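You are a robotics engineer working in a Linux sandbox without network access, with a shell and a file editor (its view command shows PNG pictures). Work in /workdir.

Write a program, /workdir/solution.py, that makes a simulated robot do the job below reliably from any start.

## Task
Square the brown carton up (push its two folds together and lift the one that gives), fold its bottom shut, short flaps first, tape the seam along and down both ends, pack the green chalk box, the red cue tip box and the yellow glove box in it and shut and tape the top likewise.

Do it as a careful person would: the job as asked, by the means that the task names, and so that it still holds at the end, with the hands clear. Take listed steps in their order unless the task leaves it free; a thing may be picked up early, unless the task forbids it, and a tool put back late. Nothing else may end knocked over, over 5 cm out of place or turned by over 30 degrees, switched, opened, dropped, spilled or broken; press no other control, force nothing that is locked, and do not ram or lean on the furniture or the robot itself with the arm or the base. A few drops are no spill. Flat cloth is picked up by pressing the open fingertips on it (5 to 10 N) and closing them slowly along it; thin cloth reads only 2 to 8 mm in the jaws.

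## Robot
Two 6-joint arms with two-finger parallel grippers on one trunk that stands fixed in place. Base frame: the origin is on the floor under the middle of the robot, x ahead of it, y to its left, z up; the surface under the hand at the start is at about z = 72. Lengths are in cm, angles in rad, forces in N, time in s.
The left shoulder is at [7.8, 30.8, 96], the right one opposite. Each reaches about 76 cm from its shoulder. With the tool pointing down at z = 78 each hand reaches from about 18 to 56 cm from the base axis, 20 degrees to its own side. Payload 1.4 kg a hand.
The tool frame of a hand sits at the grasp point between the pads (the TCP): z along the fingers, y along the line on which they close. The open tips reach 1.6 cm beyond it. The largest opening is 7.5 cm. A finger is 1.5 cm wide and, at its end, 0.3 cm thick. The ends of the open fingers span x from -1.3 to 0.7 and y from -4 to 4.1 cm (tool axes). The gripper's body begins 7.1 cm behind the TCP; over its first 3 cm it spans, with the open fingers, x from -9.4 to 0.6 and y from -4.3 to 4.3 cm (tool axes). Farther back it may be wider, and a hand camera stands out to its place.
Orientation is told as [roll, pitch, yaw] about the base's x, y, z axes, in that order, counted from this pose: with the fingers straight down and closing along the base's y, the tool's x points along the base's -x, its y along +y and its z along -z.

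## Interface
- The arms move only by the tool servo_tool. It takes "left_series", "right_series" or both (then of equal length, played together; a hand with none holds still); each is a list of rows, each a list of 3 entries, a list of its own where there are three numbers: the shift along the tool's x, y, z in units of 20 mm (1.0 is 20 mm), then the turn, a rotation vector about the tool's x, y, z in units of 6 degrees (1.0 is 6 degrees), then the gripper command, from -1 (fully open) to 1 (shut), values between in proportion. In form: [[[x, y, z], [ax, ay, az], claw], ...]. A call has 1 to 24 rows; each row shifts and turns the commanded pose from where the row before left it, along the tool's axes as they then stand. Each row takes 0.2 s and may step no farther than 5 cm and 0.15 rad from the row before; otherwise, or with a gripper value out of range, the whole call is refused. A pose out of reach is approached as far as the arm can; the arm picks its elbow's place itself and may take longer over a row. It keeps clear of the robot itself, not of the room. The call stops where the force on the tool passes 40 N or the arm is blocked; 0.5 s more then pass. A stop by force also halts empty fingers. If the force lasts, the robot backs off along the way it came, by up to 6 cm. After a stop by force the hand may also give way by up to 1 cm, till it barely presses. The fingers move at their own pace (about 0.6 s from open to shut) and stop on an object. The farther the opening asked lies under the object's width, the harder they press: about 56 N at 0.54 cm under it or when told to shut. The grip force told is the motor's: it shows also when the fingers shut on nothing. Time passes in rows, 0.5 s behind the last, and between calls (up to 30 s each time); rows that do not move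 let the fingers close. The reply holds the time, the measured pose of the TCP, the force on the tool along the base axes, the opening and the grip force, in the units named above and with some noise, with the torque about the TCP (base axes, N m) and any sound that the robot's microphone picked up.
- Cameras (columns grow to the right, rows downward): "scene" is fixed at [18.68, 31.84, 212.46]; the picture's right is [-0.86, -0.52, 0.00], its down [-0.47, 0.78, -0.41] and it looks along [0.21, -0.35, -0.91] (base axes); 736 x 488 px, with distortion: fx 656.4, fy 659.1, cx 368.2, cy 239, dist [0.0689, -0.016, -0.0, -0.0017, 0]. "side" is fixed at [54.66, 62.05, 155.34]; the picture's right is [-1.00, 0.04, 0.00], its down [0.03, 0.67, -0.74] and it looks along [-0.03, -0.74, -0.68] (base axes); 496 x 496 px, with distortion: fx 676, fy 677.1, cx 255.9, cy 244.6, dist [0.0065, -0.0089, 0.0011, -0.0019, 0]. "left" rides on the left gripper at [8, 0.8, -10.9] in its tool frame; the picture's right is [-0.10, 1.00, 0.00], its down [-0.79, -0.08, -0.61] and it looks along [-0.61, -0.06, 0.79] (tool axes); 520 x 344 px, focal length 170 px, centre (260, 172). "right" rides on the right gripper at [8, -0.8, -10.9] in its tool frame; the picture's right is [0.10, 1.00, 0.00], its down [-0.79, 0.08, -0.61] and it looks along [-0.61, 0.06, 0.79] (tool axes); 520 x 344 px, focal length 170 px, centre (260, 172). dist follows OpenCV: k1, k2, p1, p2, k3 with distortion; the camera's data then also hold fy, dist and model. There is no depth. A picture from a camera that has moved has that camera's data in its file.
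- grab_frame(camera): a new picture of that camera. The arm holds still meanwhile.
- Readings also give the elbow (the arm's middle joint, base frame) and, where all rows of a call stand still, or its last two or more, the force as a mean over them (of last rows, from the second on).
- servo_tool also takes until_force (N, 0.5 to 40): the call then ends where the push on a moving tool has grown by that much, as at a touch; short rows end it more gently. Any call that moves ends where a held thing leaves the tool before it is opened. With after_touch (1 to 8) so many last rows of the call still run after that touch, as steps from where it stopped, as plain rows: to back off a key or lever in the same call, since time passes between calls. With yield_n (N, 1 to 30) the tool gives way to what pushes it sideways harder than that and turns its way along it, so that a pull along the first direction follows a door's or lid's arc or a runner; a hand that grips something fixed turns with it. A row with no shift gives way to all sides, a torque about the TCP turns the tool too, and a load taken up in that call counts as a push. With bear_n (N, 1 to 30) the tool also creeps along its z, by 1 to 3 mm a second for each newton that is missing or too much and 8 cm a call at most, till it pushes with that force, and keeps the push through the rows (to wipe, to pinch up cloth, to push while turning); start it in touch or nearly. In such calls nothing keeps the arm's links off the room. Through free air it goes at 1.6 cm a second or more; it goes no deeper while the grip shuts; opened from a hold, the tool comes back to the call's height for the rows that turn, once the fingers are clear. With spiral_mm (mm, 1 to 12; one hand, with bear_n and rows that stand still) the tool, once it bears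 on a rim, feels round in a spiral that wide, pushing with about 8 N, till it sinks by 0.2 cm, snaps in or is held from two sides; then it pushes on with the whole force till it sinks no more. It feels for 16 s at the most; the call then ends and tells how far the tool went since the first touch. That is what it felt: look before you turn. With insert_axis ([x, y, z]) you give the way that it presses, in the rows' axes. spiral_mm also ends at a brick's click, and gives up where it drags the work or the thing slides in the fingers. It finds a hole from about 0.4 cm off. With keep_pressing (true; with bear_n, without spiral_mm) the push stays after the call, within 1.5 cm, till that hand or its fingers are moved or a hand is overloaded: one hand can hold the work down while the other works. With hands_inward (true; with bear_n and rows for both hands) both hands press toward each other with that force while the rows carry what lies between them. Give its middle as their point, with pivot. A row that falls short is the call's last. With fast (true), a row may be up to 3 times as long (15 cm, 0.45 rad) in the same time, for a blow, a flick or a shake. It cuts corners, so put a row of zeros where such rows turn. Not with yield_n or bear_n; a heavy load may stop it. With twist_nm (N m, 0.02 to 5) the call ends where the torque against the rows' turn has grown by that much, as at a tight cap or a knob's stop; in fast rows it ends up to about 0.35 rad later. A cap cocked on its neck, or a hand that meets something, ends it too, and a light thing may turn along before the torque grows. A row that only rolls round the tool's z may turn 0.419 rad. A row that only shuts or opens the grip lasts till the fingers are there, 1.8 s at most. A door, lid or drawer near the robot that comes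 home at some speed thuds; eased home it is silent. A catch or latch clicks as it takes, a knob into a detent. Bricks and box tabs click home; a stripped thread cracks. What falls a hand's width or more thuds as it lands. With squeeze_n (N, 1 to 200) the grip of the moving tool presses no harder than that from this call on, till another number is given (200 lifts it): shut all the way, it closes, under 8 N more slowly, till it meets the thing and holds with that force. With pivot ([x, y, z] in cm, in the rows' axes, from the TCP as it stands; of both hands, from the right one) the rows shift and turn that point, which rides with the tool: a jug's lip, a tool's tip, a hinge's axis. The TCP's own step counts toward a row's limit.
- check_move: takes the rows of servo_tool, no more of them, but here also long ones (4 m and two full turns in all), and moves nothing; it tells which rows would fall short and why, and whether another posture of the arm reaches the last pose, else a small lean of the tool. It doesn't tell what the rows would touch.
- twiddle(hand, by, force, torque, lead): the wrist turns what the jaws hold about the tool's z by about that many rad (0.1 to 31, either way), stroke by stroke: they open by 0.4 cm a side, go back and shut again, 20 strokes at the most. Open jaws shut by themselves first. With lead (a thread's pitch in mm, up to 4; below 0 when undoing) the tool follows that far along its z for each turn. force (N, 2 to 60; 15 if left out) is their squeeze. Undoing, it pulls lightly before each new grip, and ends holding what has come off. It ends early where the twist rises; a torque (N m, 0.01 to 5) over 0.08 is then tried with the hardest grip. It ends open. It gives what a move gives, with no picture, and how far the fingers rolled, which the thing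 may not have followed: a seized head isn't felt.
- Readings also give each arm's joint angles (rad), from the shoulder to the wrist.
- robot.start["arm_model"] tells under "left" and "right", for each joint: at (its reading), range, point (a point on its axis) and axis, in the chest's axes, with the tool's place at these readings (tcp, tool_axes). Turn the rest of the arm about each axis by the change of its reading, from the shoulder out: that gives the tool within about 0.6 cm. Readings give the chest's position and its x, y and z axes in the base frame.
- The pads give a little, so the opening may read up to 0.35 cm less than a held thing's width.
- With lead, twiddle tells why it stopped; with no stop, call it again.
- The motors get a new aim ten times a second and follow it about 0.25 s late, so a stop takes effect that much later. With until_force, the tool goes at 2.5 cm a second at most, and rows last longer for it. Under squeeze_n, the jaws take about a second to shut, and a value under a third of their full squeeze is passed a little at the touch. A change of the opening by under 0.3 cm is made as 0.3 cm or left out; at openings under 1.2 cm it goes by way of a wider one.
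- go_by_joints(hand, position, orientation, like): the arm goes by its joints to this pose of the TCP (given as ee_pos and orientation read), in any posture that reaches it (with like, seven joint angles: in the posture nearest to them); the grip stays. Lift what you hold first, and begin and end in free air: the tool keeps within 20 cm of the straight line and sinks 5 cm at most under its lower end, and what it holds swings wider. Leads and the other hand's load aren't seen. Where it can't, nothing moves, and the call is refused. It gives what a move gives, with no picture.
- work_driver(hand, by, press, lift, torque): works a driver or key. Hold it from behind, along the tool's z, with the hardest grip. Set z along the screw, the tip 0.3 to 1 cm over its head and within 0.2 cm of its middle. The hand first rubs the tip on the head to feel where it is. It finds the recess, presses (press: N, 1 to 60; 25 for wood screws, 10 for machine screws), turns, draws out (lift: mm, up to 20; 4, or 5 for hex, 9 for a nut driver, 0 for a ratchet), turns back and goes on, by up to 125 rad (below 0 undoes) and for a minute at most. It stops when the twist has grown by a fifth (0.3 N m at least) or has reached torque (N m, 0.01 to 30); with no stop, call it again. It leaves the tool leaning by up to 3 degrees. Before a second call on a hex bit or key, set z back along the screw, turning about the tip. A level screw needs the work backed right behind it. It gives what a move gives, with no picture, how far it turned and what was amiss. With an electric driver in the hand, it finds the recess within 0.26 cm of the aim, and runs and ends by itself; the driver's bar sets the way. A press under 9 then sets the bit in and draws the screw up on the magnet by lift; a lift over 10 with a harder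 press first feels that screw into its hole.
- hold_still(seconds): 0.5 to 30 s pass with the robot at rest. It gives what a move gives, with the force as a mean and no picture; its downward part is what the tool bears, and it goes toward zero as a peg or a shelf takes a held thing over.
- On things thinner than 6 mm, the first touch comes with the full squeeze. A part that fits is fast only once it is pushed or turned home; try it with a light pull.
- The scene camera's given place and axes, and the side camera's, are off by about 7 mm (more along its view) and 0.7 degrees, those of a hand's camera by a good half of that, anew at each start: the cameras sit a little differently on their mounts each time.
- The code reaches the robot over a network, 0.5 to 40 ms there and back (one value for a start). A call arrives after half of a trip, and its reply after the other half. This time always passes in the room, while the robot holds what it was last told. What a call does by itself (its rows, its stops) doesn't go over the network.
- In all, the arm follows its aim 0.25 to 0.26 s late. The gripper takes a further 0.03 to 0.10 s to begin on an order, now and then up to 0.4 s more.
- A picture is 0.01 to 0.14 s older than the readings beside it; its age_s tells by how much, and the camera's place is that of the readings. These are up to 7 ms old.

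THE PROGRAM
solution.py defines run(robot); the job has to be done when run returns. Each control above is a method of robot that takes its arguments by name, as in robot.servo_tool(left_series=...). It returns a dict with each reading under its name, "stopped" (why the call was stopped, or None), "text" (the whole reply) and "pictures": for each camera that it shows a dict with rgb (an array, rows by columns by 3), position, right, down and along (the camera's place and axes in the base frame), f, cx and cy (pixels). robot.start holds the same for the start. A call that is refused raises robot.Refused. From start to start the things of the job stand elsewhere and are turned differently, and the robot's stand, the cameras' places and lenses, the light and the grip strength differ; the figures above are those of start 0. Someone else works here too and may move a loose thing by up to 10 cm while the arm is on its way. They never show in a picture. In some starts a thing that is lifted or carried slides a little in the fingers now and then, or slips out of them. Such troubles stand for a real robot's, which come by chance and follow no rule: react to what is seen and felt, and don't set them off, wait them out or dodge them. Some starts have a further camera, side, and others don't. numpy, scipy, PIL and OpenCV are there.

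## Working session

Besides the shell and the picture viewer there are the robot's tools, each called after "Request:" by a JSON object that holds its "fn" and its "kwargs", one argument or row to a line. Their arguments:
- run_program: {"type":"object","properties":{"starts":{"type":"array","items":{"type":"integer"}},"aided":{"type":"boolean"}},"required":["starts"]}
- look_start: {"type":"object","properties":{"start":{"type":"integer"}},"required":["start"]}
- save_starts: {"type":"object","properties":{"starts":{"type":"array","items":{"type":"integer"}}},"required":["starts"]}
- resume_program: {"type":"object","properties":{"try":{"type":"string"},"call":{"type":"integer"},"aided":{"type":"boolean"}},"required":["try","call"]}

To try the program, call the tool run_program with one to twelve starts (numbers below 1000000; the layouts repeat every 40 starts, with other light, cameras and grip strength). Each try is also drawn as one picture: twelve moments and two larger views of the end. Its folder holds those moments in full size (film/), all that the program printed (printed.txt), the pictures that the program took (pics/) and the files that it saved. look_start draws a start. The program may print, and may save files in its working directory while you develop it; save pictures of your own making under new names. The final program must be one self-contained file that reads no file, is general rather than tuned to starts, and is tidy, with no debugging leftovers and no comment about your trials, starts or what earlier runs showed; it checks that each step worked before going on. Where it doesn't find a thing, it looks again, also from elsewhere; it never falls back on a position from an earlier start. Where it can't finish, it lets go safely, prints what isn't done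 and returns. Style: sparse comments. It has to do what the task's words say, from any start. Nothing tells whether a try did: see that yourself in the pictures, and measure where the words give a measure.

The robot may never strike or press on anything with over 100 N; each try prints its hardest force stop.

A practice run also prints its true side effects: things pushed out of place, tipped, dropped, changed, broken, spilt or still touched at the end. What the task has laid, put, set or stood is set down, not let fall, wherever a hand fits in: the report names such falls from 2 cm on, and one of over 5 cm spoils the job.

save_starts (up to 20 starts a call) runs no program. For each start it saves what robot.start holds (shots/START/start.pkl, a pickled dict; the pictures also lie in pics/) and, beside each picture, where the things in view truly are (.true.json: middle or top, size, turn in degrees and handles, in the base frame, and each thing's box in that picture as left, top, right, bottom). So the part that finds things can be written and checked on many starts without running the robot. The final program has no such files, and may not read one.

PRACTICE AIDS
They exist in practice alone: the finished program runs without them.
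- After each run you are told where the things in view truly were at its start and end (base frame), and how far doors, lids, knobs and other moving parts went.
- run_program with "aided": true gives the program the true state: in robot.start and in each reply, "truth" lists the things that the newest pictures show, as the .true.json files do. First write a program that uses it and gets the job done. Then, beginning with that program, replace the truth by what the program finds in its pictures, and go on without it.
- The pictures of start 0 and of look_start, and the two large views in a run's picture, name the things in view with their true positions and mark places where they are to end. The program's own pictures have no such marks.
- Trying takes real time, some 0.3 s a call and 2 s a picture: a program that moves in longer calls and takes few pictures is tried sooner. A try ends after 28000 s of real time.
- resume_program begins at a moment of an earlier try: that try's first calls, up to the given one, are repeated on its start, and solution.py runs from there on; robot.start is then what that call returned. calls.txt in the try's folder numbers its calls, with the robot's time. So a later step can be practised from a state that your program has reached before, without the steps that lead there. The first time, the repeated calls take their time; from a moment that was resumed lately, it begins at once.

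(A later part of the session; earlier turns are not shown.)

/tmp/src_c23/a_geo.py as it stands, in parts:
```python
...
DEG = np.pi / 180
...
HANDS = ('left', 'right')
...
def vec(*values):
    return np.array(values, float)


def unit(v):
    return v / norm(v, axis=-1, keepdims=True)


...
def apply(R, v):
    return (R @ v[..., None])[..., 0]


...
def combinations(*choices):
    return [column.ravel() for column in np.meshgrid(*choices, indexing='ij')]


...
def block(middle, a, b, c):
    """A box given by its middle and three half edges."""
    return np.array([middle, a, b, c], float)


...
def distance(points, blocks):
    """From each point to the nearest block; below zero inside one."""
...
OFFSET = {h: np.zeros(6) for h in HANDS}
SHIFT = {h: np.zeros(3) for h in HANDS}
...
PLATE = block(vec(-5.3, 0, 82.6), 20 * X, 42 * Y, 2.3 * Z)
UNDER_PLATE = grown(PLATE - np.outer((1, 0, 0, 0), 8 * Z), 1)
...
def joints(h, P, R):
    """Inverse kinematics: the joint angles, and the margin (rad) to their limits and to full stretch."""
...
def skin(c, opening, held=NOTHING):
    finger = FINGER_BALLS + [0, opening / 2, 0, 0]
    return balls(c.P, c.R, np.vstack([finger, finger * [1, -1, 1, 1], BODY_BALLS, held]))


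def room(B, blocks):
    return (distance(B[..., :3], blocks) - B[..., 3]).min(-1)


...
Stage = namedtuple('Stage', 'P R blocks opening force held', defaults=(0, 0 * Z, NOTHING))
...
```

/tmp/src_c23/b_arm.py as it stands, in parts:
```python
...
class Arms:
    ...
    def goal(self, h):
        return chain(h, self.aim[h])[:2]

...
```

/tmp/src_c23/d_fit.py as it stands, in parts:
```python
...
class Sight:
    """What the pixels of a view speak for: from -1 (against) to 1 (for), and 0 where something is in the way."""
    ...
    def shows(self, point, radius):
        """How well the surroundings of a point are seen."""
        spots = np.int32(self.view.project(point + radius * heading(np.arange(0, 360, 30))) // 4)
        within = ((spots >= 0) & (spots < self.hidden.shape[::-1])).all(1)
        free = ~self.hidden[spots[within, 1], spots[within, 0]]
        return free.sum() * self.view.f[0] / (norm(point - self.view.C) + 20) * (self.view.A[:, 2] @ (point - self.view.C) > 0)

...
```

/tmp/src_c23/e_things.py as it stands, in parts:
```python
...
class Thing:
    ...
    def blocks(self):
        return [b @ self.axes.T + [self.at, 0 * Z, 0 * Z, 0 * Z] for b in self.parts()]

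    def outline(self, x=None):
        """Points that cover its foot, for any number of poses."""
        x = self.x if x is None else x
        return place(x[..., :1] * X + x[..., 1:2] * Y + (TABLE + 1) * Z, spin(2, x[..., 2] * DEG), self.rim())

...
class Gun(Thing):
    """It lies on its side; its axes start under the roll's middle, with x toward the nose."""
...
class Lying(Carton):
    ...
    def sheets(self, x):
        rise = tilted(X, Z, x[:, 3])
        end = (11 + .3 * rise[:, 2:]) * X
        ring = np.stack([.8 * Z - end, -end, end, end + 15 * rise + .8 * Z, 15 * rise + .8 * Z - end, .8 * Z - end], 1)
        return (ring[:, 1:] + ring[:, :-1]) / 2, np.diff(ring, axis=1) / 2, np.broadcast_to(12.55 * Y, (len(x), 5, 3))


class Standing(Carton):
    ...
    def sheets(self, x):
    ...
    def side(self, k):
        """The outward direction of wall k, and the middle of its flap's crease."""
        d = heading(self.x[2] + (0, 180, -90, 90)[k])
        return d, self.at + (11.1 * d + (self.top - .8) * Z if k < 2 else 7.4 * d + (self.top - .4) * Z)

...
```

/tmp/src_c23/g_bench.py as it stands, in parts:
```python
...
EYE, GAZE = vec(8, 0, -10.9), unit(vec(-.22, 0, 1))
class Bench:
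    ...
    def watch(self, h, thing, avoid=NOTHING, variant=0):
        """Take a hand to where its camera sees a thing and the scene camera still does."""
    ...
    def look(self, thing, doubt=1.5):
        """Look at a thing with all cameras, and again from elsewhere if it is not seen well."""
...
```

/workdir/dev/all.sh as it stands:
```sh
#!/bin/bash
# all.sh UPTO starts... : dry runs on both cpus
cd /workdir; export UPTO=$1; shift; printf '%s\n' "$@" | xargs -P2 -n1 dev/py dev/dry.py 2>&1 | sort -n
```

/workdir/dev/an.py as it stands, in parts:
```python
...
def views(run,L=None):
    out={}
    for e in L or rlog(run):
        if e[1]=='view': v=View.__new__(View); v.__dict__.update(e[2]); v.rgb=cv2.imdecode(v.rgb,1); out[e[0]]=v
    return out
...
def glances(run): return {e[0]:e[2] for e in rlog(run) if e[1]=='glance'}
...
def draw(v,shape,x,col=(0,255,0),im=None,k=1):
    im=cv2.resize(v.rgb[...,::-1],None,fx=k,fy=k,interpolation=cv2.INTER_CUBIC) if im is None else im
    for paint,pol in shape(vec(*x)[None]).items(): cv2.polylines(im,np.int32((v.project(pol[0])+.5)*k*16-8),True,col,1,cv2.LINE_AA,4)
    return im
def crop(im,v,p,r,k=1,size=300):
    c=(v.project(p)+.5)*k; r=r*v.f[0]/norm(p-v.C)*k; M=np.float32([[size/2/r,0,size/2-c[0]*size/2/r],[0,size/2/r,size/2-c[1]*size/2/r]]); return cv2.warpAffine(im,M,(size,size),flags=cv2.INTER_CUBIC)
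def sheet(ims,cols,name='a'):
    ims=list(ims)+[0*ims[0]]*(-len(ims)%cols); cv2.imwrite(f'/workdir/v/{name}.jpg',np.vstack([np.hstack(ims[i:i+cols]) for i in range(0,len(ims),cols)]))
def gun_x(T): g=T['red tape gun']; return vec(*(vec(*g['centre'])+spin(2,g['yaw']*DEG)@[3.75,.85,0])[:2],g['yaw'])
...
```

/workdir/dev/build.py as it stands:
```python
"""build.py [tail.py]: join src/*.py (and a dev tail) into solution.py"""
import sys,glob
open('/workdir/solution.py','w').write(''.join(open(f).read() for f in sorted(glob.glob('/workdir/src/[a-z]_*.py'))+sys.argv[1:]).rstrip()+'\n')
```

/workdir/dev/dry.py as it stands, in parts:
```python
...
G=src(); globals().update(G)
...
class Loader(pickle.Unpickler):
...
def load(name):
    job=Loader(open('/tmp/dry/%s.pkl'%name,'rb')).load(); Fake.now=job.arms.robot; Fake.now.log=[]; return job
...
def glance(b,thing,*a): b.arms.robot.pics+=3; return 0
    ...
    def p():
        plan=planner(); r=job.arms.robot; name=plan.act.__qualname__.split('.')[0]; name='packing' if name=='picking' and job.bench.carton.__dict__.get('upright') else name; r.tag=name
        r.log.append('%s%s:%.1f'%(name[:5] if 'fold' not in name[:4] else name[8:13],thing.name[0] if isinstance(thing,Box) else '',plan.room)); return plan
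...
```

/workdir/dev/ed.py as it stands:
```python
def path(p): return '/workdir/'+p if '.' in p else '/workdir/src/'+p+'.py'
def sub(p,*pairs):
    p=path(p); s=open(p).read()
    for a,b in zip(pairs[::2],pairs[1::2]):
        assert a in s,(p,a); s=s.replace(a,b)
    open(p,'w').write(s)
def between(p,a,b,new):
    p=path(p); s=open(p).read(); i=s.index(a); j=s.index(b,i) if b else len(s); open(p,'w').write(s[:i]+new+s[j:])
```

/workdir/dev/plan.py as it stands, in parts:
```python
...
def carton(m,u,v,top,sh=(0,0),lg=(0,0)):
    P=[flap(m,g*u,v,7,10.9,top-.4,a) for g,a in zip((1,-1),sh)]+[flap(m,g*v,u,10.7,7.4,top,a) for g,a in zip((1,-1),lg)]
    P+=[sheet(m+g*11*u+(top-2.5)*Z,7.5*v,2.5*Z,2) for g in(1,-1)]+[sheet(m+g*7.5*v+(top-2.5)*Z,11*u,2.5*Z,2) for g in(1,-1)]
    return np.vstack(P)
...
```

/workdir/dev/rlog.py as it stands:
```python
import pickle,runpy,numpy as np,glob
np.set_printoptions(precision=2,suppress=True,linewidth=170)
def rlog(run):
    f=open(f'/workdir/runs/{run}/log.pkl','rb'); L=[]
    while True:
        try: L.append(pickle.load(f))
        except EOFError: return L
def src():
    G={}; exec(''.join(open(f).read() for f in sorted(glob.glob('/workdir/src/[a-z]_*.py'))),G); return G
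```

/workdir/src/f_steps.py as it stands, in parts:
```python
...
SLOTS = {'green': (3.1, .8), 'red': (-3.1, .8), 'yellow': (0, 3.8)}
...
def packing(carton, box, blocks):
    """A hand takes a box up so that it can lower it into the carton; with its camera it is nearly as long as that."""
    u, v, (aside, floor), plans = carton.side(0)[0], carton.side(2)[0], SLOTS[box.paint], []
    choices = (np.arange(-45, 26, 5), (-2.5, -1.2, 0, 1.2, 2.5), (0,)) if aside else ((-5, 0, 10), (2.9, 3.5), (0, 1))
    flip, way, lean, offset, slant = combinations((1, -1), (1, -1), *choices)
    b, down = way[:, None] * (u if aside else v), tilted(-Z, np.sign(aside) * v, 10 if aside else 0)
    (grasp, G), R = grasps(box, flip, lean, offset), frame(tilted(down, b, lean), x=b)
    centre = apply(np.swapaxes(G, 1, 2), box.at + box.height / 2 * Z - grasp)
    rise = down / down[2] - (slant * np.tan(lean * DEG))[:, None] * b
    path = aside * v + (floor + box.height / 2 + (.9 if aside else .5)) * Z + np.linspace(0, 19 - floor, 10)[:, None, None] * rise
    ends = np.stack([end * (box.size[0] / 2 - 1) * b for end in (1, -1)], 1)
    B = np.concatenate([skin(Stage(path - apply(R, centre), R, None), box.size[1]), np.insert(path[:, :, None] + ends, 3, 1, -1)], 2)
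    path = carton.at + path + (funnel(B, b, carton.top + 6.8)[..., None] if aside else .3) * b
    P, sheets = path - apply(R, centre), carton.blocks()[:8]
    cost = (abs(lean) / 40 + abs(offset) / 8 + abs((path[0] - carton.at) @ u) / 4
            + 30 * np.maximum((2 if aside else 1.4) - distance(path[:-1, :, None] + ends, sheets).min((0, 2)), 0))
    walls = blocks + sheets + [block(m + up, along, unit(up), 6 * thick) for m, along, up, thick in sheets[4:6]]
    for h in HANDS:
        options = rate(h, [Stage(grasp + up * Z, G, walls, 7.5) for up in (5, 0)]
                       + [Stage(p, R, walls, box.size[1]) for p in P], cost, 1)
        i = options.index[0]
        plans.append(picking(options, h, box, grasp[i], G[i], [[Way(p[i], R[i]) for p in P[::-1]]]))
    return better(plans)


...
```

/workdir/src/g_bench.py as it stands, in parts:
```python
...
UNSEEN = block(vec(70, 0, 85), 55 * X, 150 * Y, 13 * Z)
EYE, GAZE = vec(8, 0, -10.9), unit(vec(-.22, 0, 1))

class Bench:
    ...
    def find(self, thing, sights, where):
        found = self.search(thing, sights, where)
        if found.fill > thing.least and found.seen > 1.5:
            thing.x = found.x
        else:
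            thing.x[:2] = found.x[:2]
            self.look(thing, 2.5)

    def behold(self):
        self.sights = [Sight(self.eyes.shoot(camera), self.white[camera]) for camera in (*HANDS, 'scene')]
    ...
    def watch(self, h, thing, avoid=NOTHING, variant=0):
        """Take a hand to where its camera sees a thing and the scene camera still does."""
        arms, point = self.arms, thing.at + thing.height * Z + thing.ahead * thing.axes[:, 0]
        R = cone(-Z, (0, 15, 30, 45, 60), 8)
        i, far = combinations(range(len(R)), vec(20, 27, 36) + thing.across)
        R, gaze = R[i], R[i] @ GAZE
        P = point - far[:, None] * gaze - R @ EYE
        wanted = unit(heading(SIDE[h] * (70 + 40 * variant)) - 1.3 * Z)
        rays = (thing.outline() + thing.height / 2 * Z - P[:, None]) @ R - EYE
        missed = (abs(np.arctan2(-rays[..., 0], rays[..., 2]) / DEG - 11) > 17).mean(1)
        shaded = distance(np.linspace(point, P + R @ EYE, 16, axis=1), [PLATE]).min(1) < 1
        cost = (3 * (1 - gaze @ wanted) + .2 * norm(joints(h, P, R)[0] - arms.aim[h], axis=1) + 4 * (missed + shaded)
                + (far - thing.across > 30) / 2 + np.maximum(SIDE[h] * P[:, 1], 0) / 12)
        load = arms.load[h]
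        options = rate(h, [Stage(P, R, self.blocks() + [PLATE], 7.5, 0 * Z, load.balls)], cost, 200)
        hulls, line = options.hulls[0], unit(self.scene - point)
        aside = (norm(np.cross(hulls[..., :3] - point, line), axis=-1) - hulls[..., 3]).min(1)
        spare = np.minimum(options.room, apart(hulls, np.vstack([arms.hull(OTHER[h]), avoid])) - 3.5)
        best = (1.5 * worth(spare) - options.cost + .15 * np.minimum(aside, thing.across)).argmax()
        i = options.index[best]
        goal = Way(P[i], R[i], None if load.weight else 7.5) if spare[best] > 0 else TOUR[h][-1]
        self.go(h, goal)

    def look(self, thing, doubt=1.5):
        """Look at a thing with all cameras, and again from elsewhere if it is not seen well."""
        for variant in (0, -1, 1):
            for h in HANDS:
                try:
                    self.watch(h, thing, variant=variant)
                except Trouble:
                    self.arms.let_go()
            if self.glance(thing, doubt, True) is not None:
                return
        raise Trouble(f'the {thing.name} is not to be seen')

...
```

```bash
cd /workdir; python3 dev/build.py; cat > /tmp/t.py <<'EOF'
from dry import *
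job=load('13_6'); b=job.bench; carton=b.carton
got={}
old=G['rate']
def spy(h,stages,cost=0,keep=60):
    got[h]=stages,cost; return old(h,stages,cost,keep)
G['rate']=spy
for box in b.boxes[:1]+b.boxes[2:]:
    t=time.process_time(); p=packing(carton,box,b.blocks(carton,box)); print(box.name,p.room,list(p.ready),'cpu%.2f'%(time.process_time()-t))
    st,cost=got['left']; R=st[2].R; P=np.array([s.P for s in st[2:]]); P=np.concatenate([np.linspace(a,c,4,endpoint=False) for a,c in zip(P,P[1:])])
    S=skin(Stage(P,R,None),box.size[1]); sh=carton.blocks()[:8]; bars=[block(m+up,al,.05*unit(up),th) for m,al,up,th in sh[4:]]
    e=room(S,bars[:2]).min(0); e2=room(S,bars[2:]).min(0); w=room(S,sh).min(0); u=carton.side(0)[0]
    aside=SLOTS[box.paint][0]
    ch=(np.arange(-45, 26, 5), (-2.5, -1.2, 0, 1.2, 2.5), (0,)) if aside else ((-5, 0, 10), (2.9, 3.5), (0, 1))
    flip,way,lean,offset,slant=combinations((1,-1),(1,-1),*ch)
    for i in np.where((flip==1)&(way==1)&((offset==0)|(abs(offset)>2)))[0]:
        if aside and lean[i]%10 and offset[i]!=-2.5: continue
        print(lean[i],offset[i],slant[i],'short edge %.1f long edge %.1f wall %.1f cost %.1f'%(e[i],e2[i],w[i],cost[i]),np.round((P[::4,i]-carton.at)@u,1) if aside else '')
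EOF
dev/py /tmp/t.py
```

```text
green box 1.09609375 ['left'] cpu0.04
-45 -2.5 0 short edge 2.0 long edge 2.3 wall 0.7 cost 2.3 [-5.8 -5.3 -5.2 -5.6 -6.1 -6.8 -6.6 -5.3 -3.3]
-40 -2.5 0 short edge 1.7 long edge 2.3 wall 0.4 cost 2.0 [-5.3 -4.9 -4.6 -4.9 -5.8 -6.6 -6.2 -4.  -2.5]
-40 0.0 0 short edge 1.2 long edge 2.3 wall 0.4 cost 32.9 [-4.9 -4.9 -4.6 -4.9 -5.4 -5.6 -4.9 -2.8  0. ]
-40 2.5 0 short edge 0.1 long edge 2.3 wall -0.6 cost 66.7 [-3.7 -3.7 -3.7 -3.8 -4.2 -4.4 -3.7 -1.5  1.5]
-35 -2.5 0 short edge 1.4 long edge 2.3 wall 0.2 cost 1.7 [-4.7 -4.4 -4.1 -4.4 -5.5 -6.1 -5.2 -2.5 -2.5]
-30 -2.5 0 short edge 0.9 long edge 2.3 wall 0.1 cost 1.5 [-4.2 -3.9 -3.6 -4.  -4.9 -5.2 -3.7 -2.5 -2.5]
-30 0.0 0 short edge 0.9 long edge 2.3 wall 0.1 cost 11.5 [-4.2 -3.9 -3.6 -4.  -4.9 -4.7 -2.5  0.   0. ]
-30 2.5 0 short edge 0.5 long edge 2.3 wall -0.2 cost 59.4 [-3.3 -3.3 -3.4 -3.8 -4.  -3.5 -1.3  2.5  2.5]
-25 -2.5 0 short edge 0.6 long edge 2.3 wall 0.3 cost 1.2 [-3.6 -3.4 -3.2 -3.6 -4.2 -3.9 -2.2 -2.5 -2.5]
-20 -2.5 0 short edge 0.6 long edge 2.3 wall 0.6 cost 0.9 [-2.9 -2.9 -2.9 -2.9 -2.7 -2.  -2.  -2.5 -2.5]
-20 0.0 0 short edge 0.6 long edge 2.3 wall 0.6 cost 1.2 [-2.9 -2.9 -2.9 -2.9 -2.7 -2.   0.   0.   0. ]
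-20 2.5 0 short edge 0.6 long edge 2.3 wall 0.4 cost 20.6 [-2.7 -2.8 -2.9 -2.9 -2.7 -0.9  2.5  2.5  2.5]
-15 -2.5 0 short edge 0.7 long edge 2.3 wall 0.5 cost 0.7 [-2.3 -2.3 -2.4 -2.1 -1.1 -0.5 -1.9 -2.5 -2.5]
-10 -2.5 0 short edge 1.0 long edge 2.3 wall 0.6 cost 0.8 [-1.7 -1.7 -1.8 -1.2  0.6  0.  -1.8 -2.5 -2.5]
-10 0.0 0 short edge 1.0 long edge 2.3 wall 0.6 cost 0.7 [-1.7 -1.7 -1.8 -1.2  0.6  1.3  0.   0.   0. ]
-10 2.5 0 short edge 1.0 long edge 2.3 wall 0.6 cost 1.6 [-1.7 -1.7 -1.8 -1.2  0.6  2.5  2.5  2.5  2.5]
-5 -2.5 0 short edge 1.1 long edge 2.3 wall 0.7 cost 0.8 [-1.1 -1.2 -0.9  0.   1.3  0.9 -1.3 -2.5 -2.5]
0 -2.5 0 short edge 1.3 long edge 2.3 wall 0.8 cost 0.8 [-0.5 -0.6  0.1  1.5  1.6  1.4 -0.5 -2.5 -2.5]
0 0.0 0 short edge 1.3 long edge 2.3 wall 0.8 cost 0.1 [-0.5 -0.6  0.1  1.5  2.8  2.7  0.8  0.   0. ]
0 2.5 0 short edge 1.3 long edge 2.3 wall 0.8 cost 1.1 [-0.5 -0.6  0.1  1.5  4.1  3.9  2.5  2.5  2.5]
5 -2.5 0 short edge 1.7 long edge 2.3 wall 0.8 cost 1.1 [ 0.2  0.2  1.2  2.   1.8  1.7  0.6 -2.4 -2.5]
10 -2.5 0 short edge 2.0 long edge 2.3 wall 0.9 cost 1.5 [ 0.9  1.1  2.   2.3  2.1  1.9  1.3 -1.2 -2.5]
10 0.0 0 short edge 2.0 long edge 2.3 wall 0.9 cost 0.5 [0.9 1.1 2.2 3.6 3.4 3.2 2.6 0.1 0. ]
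10 2.5 0 short edge 2.0 long edge 2.3 wall 0.9 cost 1.0 [0.9 1.1 2.2 4.8 4.6 4.4 3.8 2.5 2.5]
15 -2.5 0 short edge 1.9 long edge 2.3 wall 1.0 cost 15.0 [ 1.7  2.2  2.1  2.6  2.6  2.2  1.7 -0.  -2.5]
20 -2.5 0 short edge 1.7 long edge 2.3 wall 0.9 cost 23.8 [ 2.1  2.6  2.6  2.7  2.9  2.5  1.9  0.8 -1.1]
20 0.0 0 short edge 2.4 long edge 2.3 wall 0.9 cost 1.1 [2.5 3.3 3.9 3.9 4.1 3.8 3.1 2.1 0.1]
20 2.5 0 short edge 2.4 long edge 2.3 wall 0.9 cost 0.8 [2.5 3.3 4.7 5.2 5.4 5.  4.4 3.3 2.5]
25 -2.5 0 short edge 1.4 long edge 2.3 wall 0.7 cost 30.4 [2.5 2.8 3.2 2.8 3.1 3.  2.2 1.3 0.1]
yellow box -4.209345103604711 ['right'] cpu0.03
-5 2.9 0 short edge 6.5 long edge -0.3 wall -0.3 cost 0.5 
-5 2.9 1 short edge 6.5 long edge -0.3 wall -0.3 cost 14.4 
-5 3.5 0 short edge 6.5 long edge -0.5 wall -0.5 cost 0.6 
-5 3.5 1 short edge 6.5 long edge -0.5 wall -0.5 cost 14.5 
0 2.9 0 short edge 6.5 long edge 0.1 wall 0.2 cost 0.4 
0 2.9 1 short edge 6.5 long edge 0.1 wall 0.2 cost 0.4 
0 3.5 0 short edge 6.5 long edge 0.1 wall 0.2 cost 0.4 
0 3.5 1 short edge 6.5 long edge 0.1 wall 0.2 cost 0.4 
10 2.9 0 short edge 6.5 long edge -0.4 wall -0.4 cost 0.6 
10 2.9 1 short edge 6.5 long edge -1.0 wall -1.0 cost 28.1 
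10 3.5 0 short edge 6.5 long edge 0.2 wall 0.2 cost 0.7 
10 3.5 1 short edge 6.5 long edge -0.4 wall -0.4 cost 28.2 
```

```bash
cd /workdir; cat > /tmp/e.py <<'EOF'
from ed import *
sub('f_steps','''    choices = (np.arange(-45, 26, 5), (-2.5, -1.2, 0, 1.2, 2.5), (0,)) if aside else ((-5, 0, 10), (2.9, 3.5), (0, 1))
    flip, way, lean, offset, slant = combinations((1, -1), (1, -1), *choices)
''','''    choices = (np.arange(-50, 26, 5), (-2.5, -1.2, 0, 1.2, 2.5)) if aside else (np.arange(-2, 11, 2), (2.9, 3.5))
    flip, way, lean, offset = combinations((1, -1), (1, -1), *choices)
''','''    rise = down / down[2] - (slant * np.tan(lean * DEG))[:, None] * b
    path = aside * v + (floor + box.height / 2 + (.9 if aside else .5)) * Z + np.linspace(0, 19 - floor, 10)[:, None, None] * rise
''','''    rise = np.linspace(0, 19 - floor, 10)[:, None, None] * down / down[2] + 0 * b
    path = aside * v + (floor + box.height / 2 + (.9 if aside else .5)) * Z + rise
''','''[block(m + up, along, unit(up), 6 * thick) for m, along, up, thick in sheets[4:6]]''','''[block(m + up - unit(up), along, unit(up), 5.5 * thick) for m, along, up, thick in sheets[4:]]''')
EOF
dev/py /tmp/e.py; python3 dev/build.py; sed -n 60,120p dev/dry.py; (time FROM=6 dev/all.sh 9 $(seq 0 39)) > /tmp/dry_pack.txt 2>&1; cut -c1-230 /tmp/dry_pack.txt
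```

```text
    L=L or dict(yaw=-135,centre=b.corner+57*away+38*np.cross(away,Z))
    if L:
        w=heading(L['yaw']+90); al=np.cross(Z,w); mid=vec(*L['centre'][:2],TABLE)-9.64*w; slope=13.25*Z+4.82*w; back=4*unit(np.cross(slope,al)); back*=np.sign(back@w)
        tent=[block(mid+slope+back,22*al,slope,back),block(mid+15*w+13.25*Z,22*al,5*w,13.25*Z)]
    b.furnish(away,tent); b.loose=[b.carton,b.gun,*b.boxes]; b.fence()
Bench.survey=survey
def glance(b,thing,*a): b.arms.robot.pics+=3; return 0
def identify(b,*s): b.loose[b.loose.index(b.carton)]=b.carton=s[0]; b.look(b.carton)
Bench.identify=identify; Bench.seek=lambda b,*s:s
Bench.slip=lambda b:np.zeros(3); Arms.heard=property(lambda a:'rip snap' if sys._getframe(1).f_code.co_name=='act' else 'rip',lambda a,x:None)
Bench.glance=glance; Bench.tape_seen=lambda b,c:np.ones(6)
def perform(job,thing,planner,f=Job.perform):
    def p():
        plan=planner(); r=job.arms.robot; name=plan.act.__qualname__.split('.')[0]; name='packing' if name=='picking' and job.bench.carton.__dict__.get('upright') else name; r.tag=name
        r.log.append('%s%s:%.1f'%(name[:5] if 'fold' not in name[:4] else name[8:13],thing.name[0] if isinstance(thing,Box) else '',plan.room)); return plan
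    return f(job,thing,p)
Job.perform=perform
def one(n,upto=99,first=0):
    if first: job=load('%d_%d'%(n,first)); r=Fake.now
    else: r=Fake.now=Fake(n); r.n=n; r.log=[]; r.pics=0; job=r.job=Job(r); r.start=None
    t=time.time(); ok='ok'
    for i,(name,step) in list(enumerate(job.steps()))[first:upto]:
        r.tag=name; save(job,'%d_%d'%(n,i))
        try: step()
        except (Trouble,Stuck) as e: ok='FAIL %d %s: %s'%(i,name,e); break
        except Exception: ok='CRASH '+name+traceback.format_exc()[-600:]; break
    save(job,'%d_%s'%(n,min(upto,13) if ok=='ok' else 'fail'))
    print(n,ok,'t%.0f pics%d cpu%.0f'%(r.t,r.pics,time.time()-t),' '.join(r.log)[-200:] if ok!='ok' or os.environ.get('V') else ' '.join(x for x in r.log if x[0]=='!' or float(x.split(':')[1])<0),r.warn or '',flush=True); return job
if __name__=='__main__':
    for n in sys.argv[1:]: one(int(n),int(os.environ.get('UPTO',99)),int(os.environ.get('FROM',0)))
0 ok t648 pics117 cpu14  
1 ok t743 pics159 cpu30  
2 ok t691 pics135 cpu26  
3 ok t727 pics141 cpu15  
4 ok t682 pics132 cpu20  
5 ok t736 pics147 cpu19  
6 ok t701 pics132 cpu21  
7 ok t699 pics138 cpu14  {'squaring rguard': -0.4}
8 ok t675 pics135 cpu19  
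9 ok t694 pics138 cpu19  
10 ok t659 pics129 cpu20  
11 ok t685 pics126 cpu20  
12 ok t709 pics135 cpu13  
13 ok t791 pics174 cpu32  
14 ok t922 pics201 cpu22  
15 ok t783 pics171 cpu27  
16 ok t727 pics138 cpu12  
17 ok t702 pics138 cpu18  {'sliding arms': -1.2}
18 ok t705 pics132 cpu23  
19 ok t600 pics111 cpu19  
20 ok t670 pics132 cpu17  
21 ok t702 pics135 cpu19  
22 ok t887 pics201 cpu28  {'sliding rguard': -0.5}
23 ok t648 pics126 cpu20  
24 ok t666 pics126 cpu20  
25 ok t678 pics132 cpu16  
26 ok t655 pics126 cpu18  
27 ok t706 pics129 cpu17  
28 ok t715 pics138 cpu13  
29 ok t686 pics132 cpu19  
30 ok t824 pics174 cpu21  
31 ok t627 pics117 cpu12  
32 ok t620 pics120 cpu14  
33 ok t735 pics141 cpu16  
34 ok t837 pics171 cpu18  
35 ok t761 pics153 cpu24  
36 ok t826 pics168 cpu30  
37 ok t634 pics120 cpu25  
38 ok t674 pics123 cpu18  
39 ok t649 pics126 cpu22  

real	6m47.157s
user	13m8.841s
sys	0m6.082s
```

```bash
cd /workdir; grep -n "gun\|STEP\|TROUBLE" runs/113_start134/trace.txt | cut -c1-200 | head -24; cat src/d_fit.py | sed -n 1,125p; grep -n "^def " dev/an.py
```

```text
1:   0     0 STEP 0 finding the things
3:  59   118   see tape gun off8.2 [3.5 -33.7 -32.5] err [-4.8 5.6 27.5] z2.9 tilt0 f0.66/0.8 f0.68/0.9 cpu3.3
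4:  59   118   find tape gun [3.5 -33.7 -32.5] err [-4.8 5.6 27.5] z2.9 tilt0 f0.68/0.9
9:  59   118 STEP 1 squaring the carton up
35: 151   332 STEP 2 standing it up
43: 168   368 STEP 3 folding its bottom shut
59: 248   505 STEP 4 taping its bottom
60: 254   517   see tape gun None [3.5 -33.7 -32.5] err [-4.8 5.6 27.5] z2.9 tilt0 f0.93/0.4 cpu0.8
61: 259   520   see tape gun None [3.5 -33.7 -32.5] err [-4.8 5.6 27.5] z2.9 tilt0 f0.95/0.4 cpu0.8
62: 264   522   see tape gun None [3.5 -33.7 -32.5] err [-4.8 5.6 27.5] z2.9 tilt0 f0.98/0.4 cpu0.8
63: 264   522  TROUBLE the tape gun is not to be seen @ look:2068 < act:2500
65: 278   545   see tape gun None [3.5 -33.7 -32.5] err [-4.8 5.6 27.5] z2.9 tilt0 f0.98/0.4 cpu0.7
66: 283   547   see tape gun None [3.5 -33.7 -32.5] err [-4.8 5.6 27.5] z2.9 tilt0 f0.95/0.4 cpu0.7
67: 288   550   see tape gun None [3.5 -33.7 -32.5] err [-4.8 5.6 27.5] z2.9 tilt0 f0.96/0.4 cpu0.7
68: 288   550  TROUBLE the tape gun is not to be seen @ look:2068 < act:2500
70: 302   572   see tape gun None [3.5 -33.7 -32.5] err [-4.8 5.6 27.5] z2.9 tilt0 f0.95/0.4 cpu0.7
71: 307   575   see tape gun None [3.5 -33.7 -32.5] err [-4.8 5.6 27.5] z2.9 tilt0 f0.95/0.4 cpu0.8
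72: 312   578   see tape gun None [3.5 -33.7 -32.5] err [-4.8 5.6 27.5] z2.9 tilt0 f0.95/0.4 cpu0.8
73: 312   578  TROUBLE the tape gun is not to be seen @ look:2068 < act:2500
75: 326   600   see tape gun None [3.5 -33.7 -32.5] err [-4.8 5.6 27.5] z2.9 tilt0 f0.90/0.4 cpu0.8
76: 331   603   see tape gun None [3.5 -33.7 -32.5] err [-4.8 5.6 27.5] z2.9 tilt0 f0.97/0.4 cpu0.8
77: 336   606   see tape gun None [3.5 -33.7 -32.5] err [-4.8 5.6 27.5] z2.9 tilt0 f0.93/0.4 cpu0.8
78: 336   606  TROUBLE the tape gun is not to be seen @ look:2068 < act:2500
80: 350   628   see tape gun None [3.5 -33.7 -32.5] err [-4.8 5.6 27.5] z2.9 tilt0 f0.98/0.4 cpu0.7

# ---------------------------------------------------------------- finding things

# Hue (degrees), its tolerance and half the usual saturation.
PAINTS = {'brown': (44.5, 10.5, .19), 'yellow': (22, 12, .2), 'red': (85, 11, .25), 'green': (-63, 22, .14),
          'tape': (40, 12, .5)}
GRID = np.stack(np.meshgrid(np.arange(-5., 95), np.arange(-75., 55), [TABLE], indexing='ij'), -1)[:, :, 0]


class Sight:
    """What the pixels of a view speak for: from -1 (against) to 1 (for), and 0 where something is in the way."""

    def __init__(self, view, white, loads=True):
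        self.view, self.maps, hulls = view, {}, []
        for h, (angles, width, held) in view.arms.items():
            c = chain(h, angles + OFFSET[h])
            body = skin(c, width, held if loads else NOTHING)
            hulls += ([body[norm(body[:, :3] - view.C, axis=1) > 6] + [0, 0, 0, .25], links(c)] if h == view.camera
                      else [body + [0, 0, 0, .6], hull(c)])
        hulls, blocks = np.vstack(hulls), [grown(b, .4) for b in TRUNK]
        rows, columns = view.rgb.shape[:2]
        pixels = np.stack(np.meshgrid(np.arange(1.5, columns, 4), np.arange(1.5, rows, 4)), -1)
        self.rays = (view.rays(pixels.reshape(-1, 2)) @ view.A.T).reshape(*pixels.shape[:2], 3)
        away = hulls[:, :3] - view.C
        far = norm(away, axis=1)
        wide = np.sqrt(np.maximum(1 - ((hulls[:, 3] + .015 * far) / far) ** 2, 0))
        self.hidden = (self.rays @ unit(away[wide > 0]).T > wide[wide > 0]).any(-1) | (self.depth(blocks) < np.inf)
        r, g, b = np.moveaxis(cv2.GaussianBlur(view.rgb.astype(np.float32), (0, 0), .6) / np.float32(unit(white) * 3 ** .5), -1, 0)
        self.level = (r + g + b) / 3
        self.hue, self.strength = np.arctan2(r - g, g - b) / DEG, np.hypot(r - g, g - b) / (self.level + 10)
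        middle = self.depth([block(vec(36, -5, TABLE), 18 * X, 28 * Y, .1 * Z)]) < np.inf
        plain = self.level[self.shown(self.hidden | ~middle) & (self.strength < .08)]
        self.level /= np.percentile(plain, 75) if len(plain) > 200 else white.mean()

    def depth(self, blocks):
        found = np.full(self.rays.shape[:2], np.inf)
        for b in blocks:
            dual = np.linalg.inv(b[1:])
            start, pace = (self.view.C - b[0]) @ dual, self.rays @ dual + 1e-9
            enter, leave = ((-np.sign(pace) - start) / pace).max(-1), ((np.sign(pace) - start) / pace).min(-1)
            found = np.where(np.maximum(enter, 0) < leave, np.minimum(found, enter), found)
        return found

    def shown(self, hidden):
        return cv2.resize(np.float32(hidden), self.level.shape[::-1]) < .3

    def shows(self, point, radius):
        """How well the surroundings of a point are seen."""
        spots = np.int32(self.view.project(point + radius * heading(np.arange(0, 360, 30))) // 4)
        within = ((spots >= 0) & (spots < self.hidden.shape[::-1])).all(1)
        free = ~self.hidden[spots[within, 1], spots[within, 0]]
        return free.sum() * self.view.f[0] / (norm(point - self.view.C) + 20) * (self.view.A[:, 2] @ (point - self.view.C) > 0)

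    def likeness(self, paint):
        if paint == 'table':
            return np.minimum(2 - self.strength / .07, (self.level - .52) / .1)
        if paint == 'dark':
            return (.5 - self.level) / .12
        if paint == 'roll':
            return np.max([self.likeness('tape'), self.likeness('red'), np.minimum(self.likeness('brown'), 0)], 0)
        hue, tolerance, half = PAINTS[paint]
        value = np.minimum(2 * self.strength / half - 2, (tolerance - abs(self.hue - hue)) / 3)
        label = np.minimum(np.maximum(self.level - 1.1, .4 - self.level) / .1 - 1, 0)
        return np.where(self.strength < .2, np.maximum(value, label), value) if paint in BOXES else value

    def map(self, paint, blocks=(), far=1e3):
        """Blocks nearer than `far` hide what is sought; those behind it may look like it, and so count less."""
        if paint not in self.maps:
            self.maps[paint] = np.clip(self.likeness(paint), -1, 1).astype(np.float32)
        depth = self.depth(blocks)
        votes = self.maps[paint] * self.shown(self.hidden | (depth < far))
        return np.where(self.shown(depth < np.inf), votes, np.minimum(votes, .3 * votes))


def heat(sights, paint, height, blocks=()):
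    """The mean vote of the sights over the table's grid, at a height above it."""
    total, count = 0, .5
    for sight in sights:
        where = np.float32(sight.view.project(GRID + height * Z))
        vote = cv2.remap(sight.map(paint, blocks), where, None, cv2.INTER_LINEAR)
        total, count = total + vote, count + (vote != 0)
    return np.float32(total / count)


def peak(votes, size):
    return GRID[np.unravel_index(cv2.blur(votes, (size, size)).argmax(), votes.shape)]


Fit = namedtuple('Fit', 'x fill seen score')


def fit(sights, shape, guess, spread, blocks=(), rounds=22, count=50):
    """The numbers x for which shape(x), convex polygons by paint, best covers that paint in the sights.

    Also gives the balance of the votes inside the outline, and in how many views' worth it is seen."""
    rng, guess, spread = np.random.default_rng(0), vec(*guess), vec(*spread)
    first = shape(guess[None])
    middle, layers = np.mean([polygons[0].mean((0, 1)) for polygons in first.values()], 0), []
    for sight in sights:
        far = norm(middle - sight.view.C)
        if (middle - sight.view.C) @ sight.view.A[:, 2] > .4 * far:
            layers += [(sight.view, paint, sight.map(paint, blocks, far), far / sight.view.f[0]) for paint in first]

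    def cover(corners, votes):
        low = np.clip(corners.min((0, 1)) // 16, 0, votes.shape[::-1])
        part = votes[low[1]:max(corners[..., 1].max() // 16 + 2, 0), low[0]:max(corners[..., 0].max() // 16 + 2, 0)]
        mask = np.zeros(part.shape, np.uint8)
        for polygon in np.int32(corners - 16 * low) if part.size else ():
            cv2.fillConvexPoly(mask, polygon, 1, cv2.LINE_8, 4)
        return part[mask.view(bool)]

    mean, cov = guess, np.diag(spread ** 2)
    for k in range(rounds):
        tries = mean + rng.normal(size=(count * (3 if k < 2 else 1), len(mean))) @ np.linalg.cholesky(cov).T
        drawn, score = shape(tries), -.3 * (((tries - guess) / spread) ** 2).sum(1)
        for view, paint, votes, scale in layers:
            score += [cover(corners, votes).sum() * scale * .2 for corners in np.int32(16 * view.project(drawn[paint]))]
        best = tries[np.argsort(-score)[:count // 5]]
        step, mean = best - mean, best.mean(0)
        cov = .45 * cov + .55 * (.3 * step.T @ step / len(best) + .7 * np.cov(best.T)) + 1e-6 * np.diag(spread ** 2)
    drawn, total, shown, seen = shape(mean[None]), 0, 1e-6, 0
    for view, paint, votes, scale in layers:
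        corners = view.project(drawn[paint][0])
        inside = cover(np.int32(16 * corners), votes)
        total, shown = total + np.sign(inside).sum() * scale, shown + np.count_nonzero(inside) * scale
9:def ck(run,n):
12:def calls(run): return {e[0]:e for e in rlog(run) if e[1] not in('view','glance','state')}
13:def q(r,h): return np.delete(r[h+'_joint angles'],2)
14:def views(run,L=None):
19:def moves(run,a,b,hands=HANDS,frame_=None):
28:def glances(run): return {e[0]:e[2] for e in rlog(run) if e[1]=='glance'}
29:def flatframe(run,n):
31:def survey(run):
41:def draw(v,shape,x,col=(0,255,0),im=None,k=1):
45:def crop(im,v,p,r,k=1,size=300):
47:def sheet(ims,cols,name='a'):
49:def gun_x(T): g=T['red tape gun']; return vec(*(vec(*g['centre'])+spin(2,g['yaw']*DEG)@[3.75,.85,0])[:2],g['yaw'])
50:def acts(run,name):
56:def why(h,stages,cost=0,top=1):
67:def explain(f,G=None):
73:def showglance(run,n,r=20,size=330,true=True):
```

```bash
cd /workdir; sed -n 14,18p dev/an.py; sed -n 28,49p dev/an.py; sed -n 73,90p dev/an.py; cat > /tmp/t.py <<'EOF'
from an import *
run='113_start134'; V=views(run); gl=glances(run); g=gl[59]; OFFSET.update(g['OFFSET']); SHIFT.update(g['SHIFT'])
gun=Gun(g['d']['x']); tx=gun_x(g['T']); print(tx); ims=[]
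for n,v in (V.items() if isinstance(V,dict) else [(v.n,v) for v in V]):
    if n>264 or 59<n<250: continue
    s=Sight(v,g['white'][v.camera]); sh=s.shows(vec(*tx[:2],76),5); 
    if sh>0:
        print(n,v.camera,np.round(v.C),round(sh,1))
        im=draw(v,gun.shape,tx,(0,255,0)); im=draw(v,gun.shape,gun.x,(255,0,255),im); im=crop(im,v,vec(*tx[:2],75),22); cv2.putText(im,str(n),(5,20),0,.7,(255,255,255),2); ims.append(im)
sheet(ims,5)
EOF
dev/py /tmp/t.py
```

```text
def views(run,L=None):
    out={}
    for e in L or rlog(run):
        if e[1]=='view': v=View.__new__(View); v.__dict__.update(e[2]); v.rgb=cv2.imdecode(v.rgb,1); out[e[0]]=v
    return out
def glances(run): return {e[0]:e[2] for e in rlog(run) if e[1]=='glance'}
def flatframe(run,n):
    f=glances(run)[n]['T']['brown carton']; return vec(*f['centre'][:2],72),spin(2,f['yaw']*DEG)
def survey(run):
    """bench and sights of the tour"""
    d=ck(run,max(n for n in [int(f[-8:-4]) for f in glob.glob(f'/workdir/runs/{run}/ck*.pkl')] if n<60)); b=d['job'].bench; V=list(views(run).values())[:23]
    for v in V: v.C,v.A=v.told; OFFSET0={h:OFFSET[h].copy() for h in HANDS}
    S={h:SHIFT[h].copy() for h in HANDS}
    for v in V:
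        if v.camera in HANDS:
            h=v.camera; at,axes=b.eyes.mount[h]; C,A=v.told; v.told=C,A
        v.C,v.A=b.eyes.locate(v,b.eyes.fix[v.camera])
    return d,b,[Sight(v,b.white[v.camera]) for v in V]
def draw(v,shape,x,col=(0,255,0),im=None,k=1):
    im=cv2.resize(v.rgb[...,::-1],None,fx=k,fy=k,interpolation=cv2.INTER_CUBIC) if im is None else im
    for paint,pol in shape(vec(*x)[None]).items(): cv2.polylines(im,np.int32((v.project(pol[0])+.5)*k*16-8),True,col,1,cv2.LINE_AA,4)
    return im
def crop(im,v,p,r,k=1,size=300):
    c=(v.project(p)+.5)*k; r=r*v.f[0]/norm(p-v.C)*k; M=np.float32([[size/2/r,0,size/2-c[0]*size/2/r],[0,size/2/r,size/2-c[1]*size/2/r]]); return cv2.warpAffine(im,M,(size,size),flags=cv2.INTER_CUBIC)
def sheet(ims,cols,name='a'):
    ims=list(ims)+[0*ims[0]]*(-len(ims)%cols); cv2.imwrite(f'/workdir/v/{name}.jpg',np.vstack([np.hstack(ims[i:i+cols]) for i in range(0,len(ims),cols)]))
def gun_x(T): g=T['red tape gun']; return vec(*(vec(*g['centre'])+spin(2,g['yaw']*DEG)@[3.75,.85,0])[:2],g['yaw'])
def showglance(run,n,r=20,size=330,true=True):
    ck(run,n); L=rlog(run); V=views(run,L); g=[e[2] for e in L if e[1]=='glance' and e[0]==n][-1]; th=GG[g['cls']].__new__(GG[g['cls']]); th.__dict__.update(g['d']); ims=[]; S=[]
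    for k in sorted(k for k in V if k<=n)[-3:]:
        v=V[k]; s=Sight(v,g['white'][v.camera]); S.append(s); p=th.at+th.height*Z
        ims.append(crop(draw(v,th.shape,th.x,k=2),v,p,r,2,size)); m=s.map(th.paint,g['blocks'][1:],norm(p-v.C)); ims.append(crop(cv2.cvtColor(np.uint8(127+127*m),cv2.COLOR_GRAY2BGR),v,p,r,1,size))
    return th,g,S,ims
[  8.31 -39.32 -60.  ]
8 left [ 39.  28. 107.] 5.1
10 left [ 56.  21. 110.] 4.9
12 left [ 40.  15. 118.] 3.6
19 left [ 38.  12. 110.] 3.9
22 left [ 45.  12. 122.] 3.5
38 right [ 43. -14. 117.] 6.4
45 right [ 25. -55. 117.] 12.7
47 right [ 52. -35. 115.] 6.5
49 right [ 32. -25. 119.] 2.4
57 left [39. -7. 89.] 23.2
58 right [  3. -43. 106.] 10.2
253 right [  6. -43. 105.] 10.4
258 right [  6. -43. 105.] 10.4
263 right [  6. -43. 105.] 10.4
```

View /workdir/v/a.jpg

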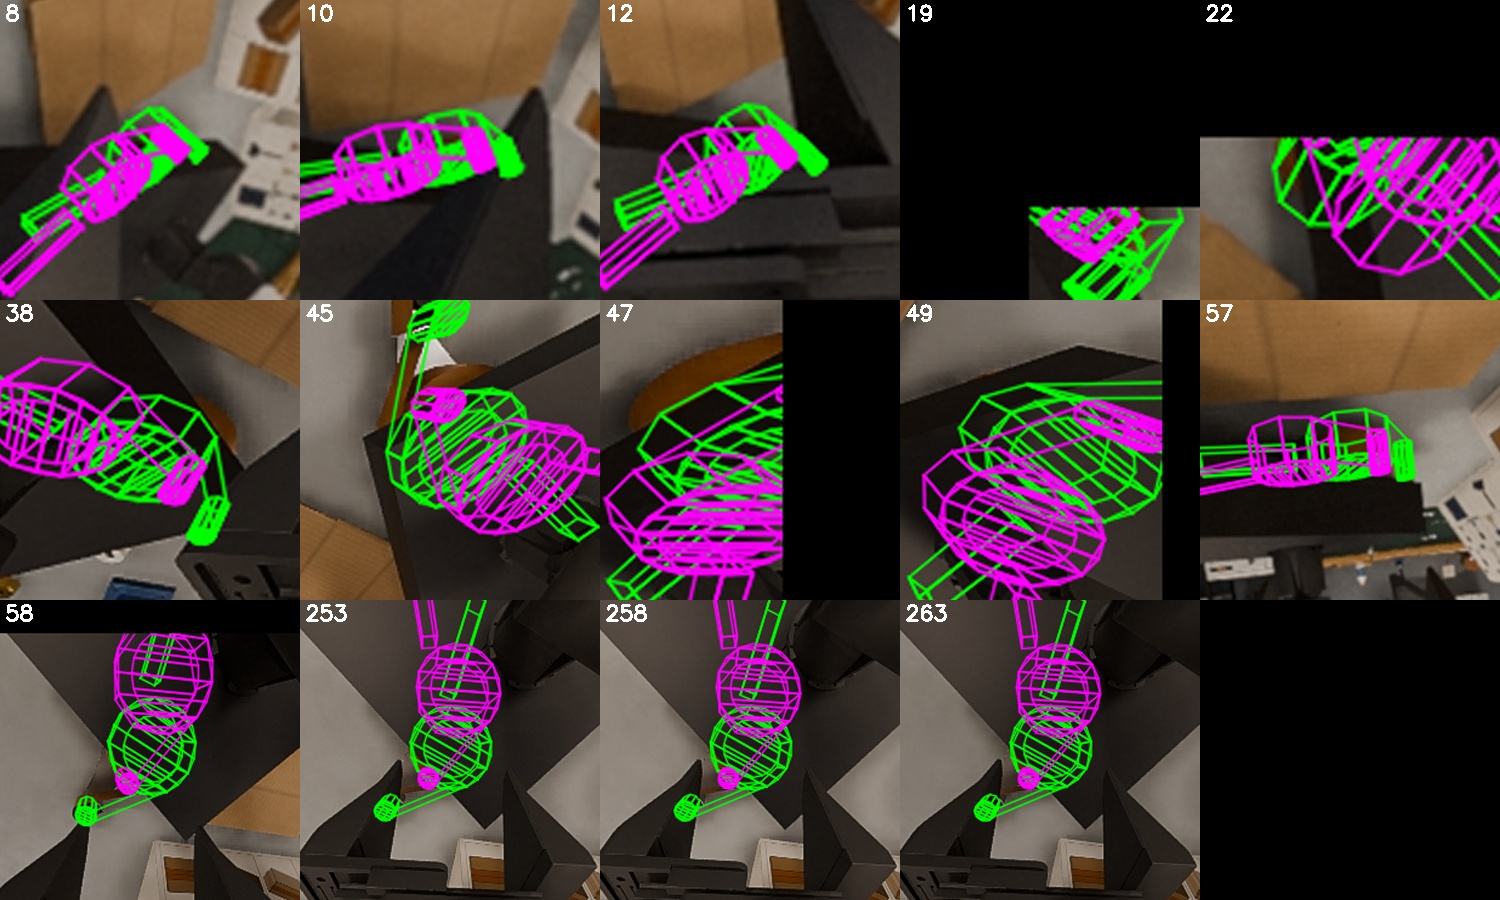

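```bash
cd /workdir; cat > /tmp/e.py <<'EOF'
from ed import *
sub('g_bench',"EYE, GAZE = vec(8, 0, -10.9), unit(vec(-.22, 0, 1))","EYE, GAZES = vec(8, 0, -10.9), unit(vec([-.22, 0, 1], [-.25, .85, 1], [-.25, -.85, 1]))",
'''        i, far = combinations(range(len(R)), vec(20, 27, 36) + thing.across)
        R, gaze = R[i], R[i] @ GAZE
''','''        under = distance(thing.outline(), [UNDER_PLATE]).min() < 0
        i, j, far = combinations(range(len(R)), range(3 if under else 1), vec(20, 27, 36) + thing.across)
        R, gaze = R[i], apply(R[i], GAZES[j])
''','''        rays = (thing.outline() + thing.height / 2 * Z - P[:, None]) @ R - EYE
''','''        spots = thing.outline() + thing.height / 2 * Z
        rays = (spots - P[:, None]) @ R - EYE
''','''        shaded = distance(np.linspace(point, P + R @ EYE, 16, axis=1), [PLATE]).min(1) < 1
        cost = (3 * (1 - gaze @ wanted) + .2 * norm(joints(h, P, R)[0] - arms.aim[h], axis=1) + 4 * (missed + shaded)
''','''        shaded = (distance(np.linspace(spots, (P + R @ EYE)[:, None], 10), [PLATE]).min(0) < .5).mean(1)
        cost = (3 * (1 - gaze @ wanted) + .2 * norm(joints(h, P, R)[0] - arms.aim[h], axis=1) + 4 * missed + 10 * shaded
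''','''            if self.glance(thing, doubt, True) is not None:
                return
''','''            off = self.glance(thing, doubt, True)
            if off is not None:
                return off
''','''            thing.x[:2] = found.x[:2]
            self.look(thing, 2.5)
''','''            thing.x[:2] = found.x[:2]
            if self.look(thing, 2.5) > 2:
                self.look(thing, 2.5)
''')
EOF
dev/py /tmp/e.py; python3 dev/build.py; grep -n GAZE src/*.py | cut -c1-80; cat > /tmp/t.py <<'EOF'
from dry import *
for name,x in (('14_1',None),('14_1',(3.5,-33.7,-32)),('14_4',None),('13_4',None),('13_1',None)):
    job=load(name); b=job.bench
    if x: b.gun.x=vec(*x)
    for variant in (0,-1,1):
        out=[]
        for h in HANDS:
            t=time.process_time(); b.watch(h,b.gun,variant=variant); p,R=b.arms.goal(h); e=p+R@EYE
            sh=(distance(np.linspace(b.gun.outline()+2*Z,e,30),[PLATE]).min(0)<0).mean()
            out.append('%s eye %s shaded %.2f cpu%.1f'%(h,np.round(e),sh,time.process_time()-t))
        print(name,np.round(b.gun.x),variant,*out)
EOF
dev/py /tmp/t.py
```

```text
src/g_bench.py:15:EYE, GAZES = vec(8, 0, -10.9), unit(vec([-.22, 0, 1], [-.25, .
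src/g_bench.py:176:        R, gaze = R[i], apply(R[i], GAZES[j])
14_1 [  8. -39. -60.] 0 left eye [41. -7. 82.] shaded 0.00 cpu0.1 right eye [ 22. -63.  88.] shaded 0.08 cpu0.2
14_1 [  8. -39. -60.] -1 left eye [41. -7. 82.] shaded 0.00 cpu0.1 right eye [ 22. -63.  88.] shaded 0.08 cpu0.1
14_1 [  8. -39. -60.] 1 left eye [41. -7. 82.] shaded 0.00 cpu0.1 right eye [ 22. -63.  88.] shaded 0.08 cpu0.1
14_1 [  4. -34. -32.] 0 left eye [36. -2. 82.] shaded 0.00 cpu0.1 right eye [ 21. -63.  91.] shaded 0.33 cpu0.2
14_1 [  4. -34. -32.] -1 left eye [36. -2. 82.] shaded 0.00 cpu0.1 right eye [ 21. -63.  91.] shaded 0.33 cpu0.1
14_1 [  4. -34. -32.] 1 left eye [36. -2. 82.] shaded 0.00 cpu0.1 right eye [ 21. -63.  91.] shaded 0.33 cpu0.1
14_4 [  8. -39. -60.] 0 left eye [23.  2. 91.] shaded 0.71 cpu0.2 right eye [  8. -61.  96.] shaded 0.29 cpu0.3
14_4 [  8. -39. -60.] -1 left eye [ 35. -18.  89.] shaded 0.17 cpu0.2 right eye [  8. -61.  96.] shaded 0.29 cpu0.1
14_4 [  8. -39. -60.] 1 left eye [ 35. -18.  89.] shaded 0.17 cpu0.1 right eye [ 22. -63.  88.] shaded 0.08 cpu0.1
13_4 [ 15. -33. -23.] 0 left eye [25.  9. 93.] shaded 0.29 cpu0.1 right eye [ 34. -44.  96.] shaded 0.17 cpu0.1
13_4 [ 15. -33. -23.] -1 left eye [25.  9. 93.] shaded 0.29 cpu0.1 right eye [ 34. -44.  96.] shaded 0.17 cpu0.1
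13_4 [ 15. -33. -23.] 1 left eye [25.  9. 93.] shaded 0.29 cpu0.1 right eye [ 34. -44.  96.] shaded 0.17 cpu0.1
13_1 [ 15. -33. -23.] 0 left eye [26. 11. 84.] shaded 0.04 cpu0.1 right eye [ 34. -44.  96.] shaded 0.17 cpu0.1
13_1 [ 15. -33. -23.] -1 left eye [26. 11. 84.] shaded 0.04 cpu0.1 right eye [ 34. -44.  96.] shaded 0.17 cpu0.1
13_1 [ 15. -33. -23.] 1 left eye [26. 11. 84.] shaded 0.04 cpu0.1 right eye [ 34. -44.  96.] shaded 0.17 cpu0.1
```

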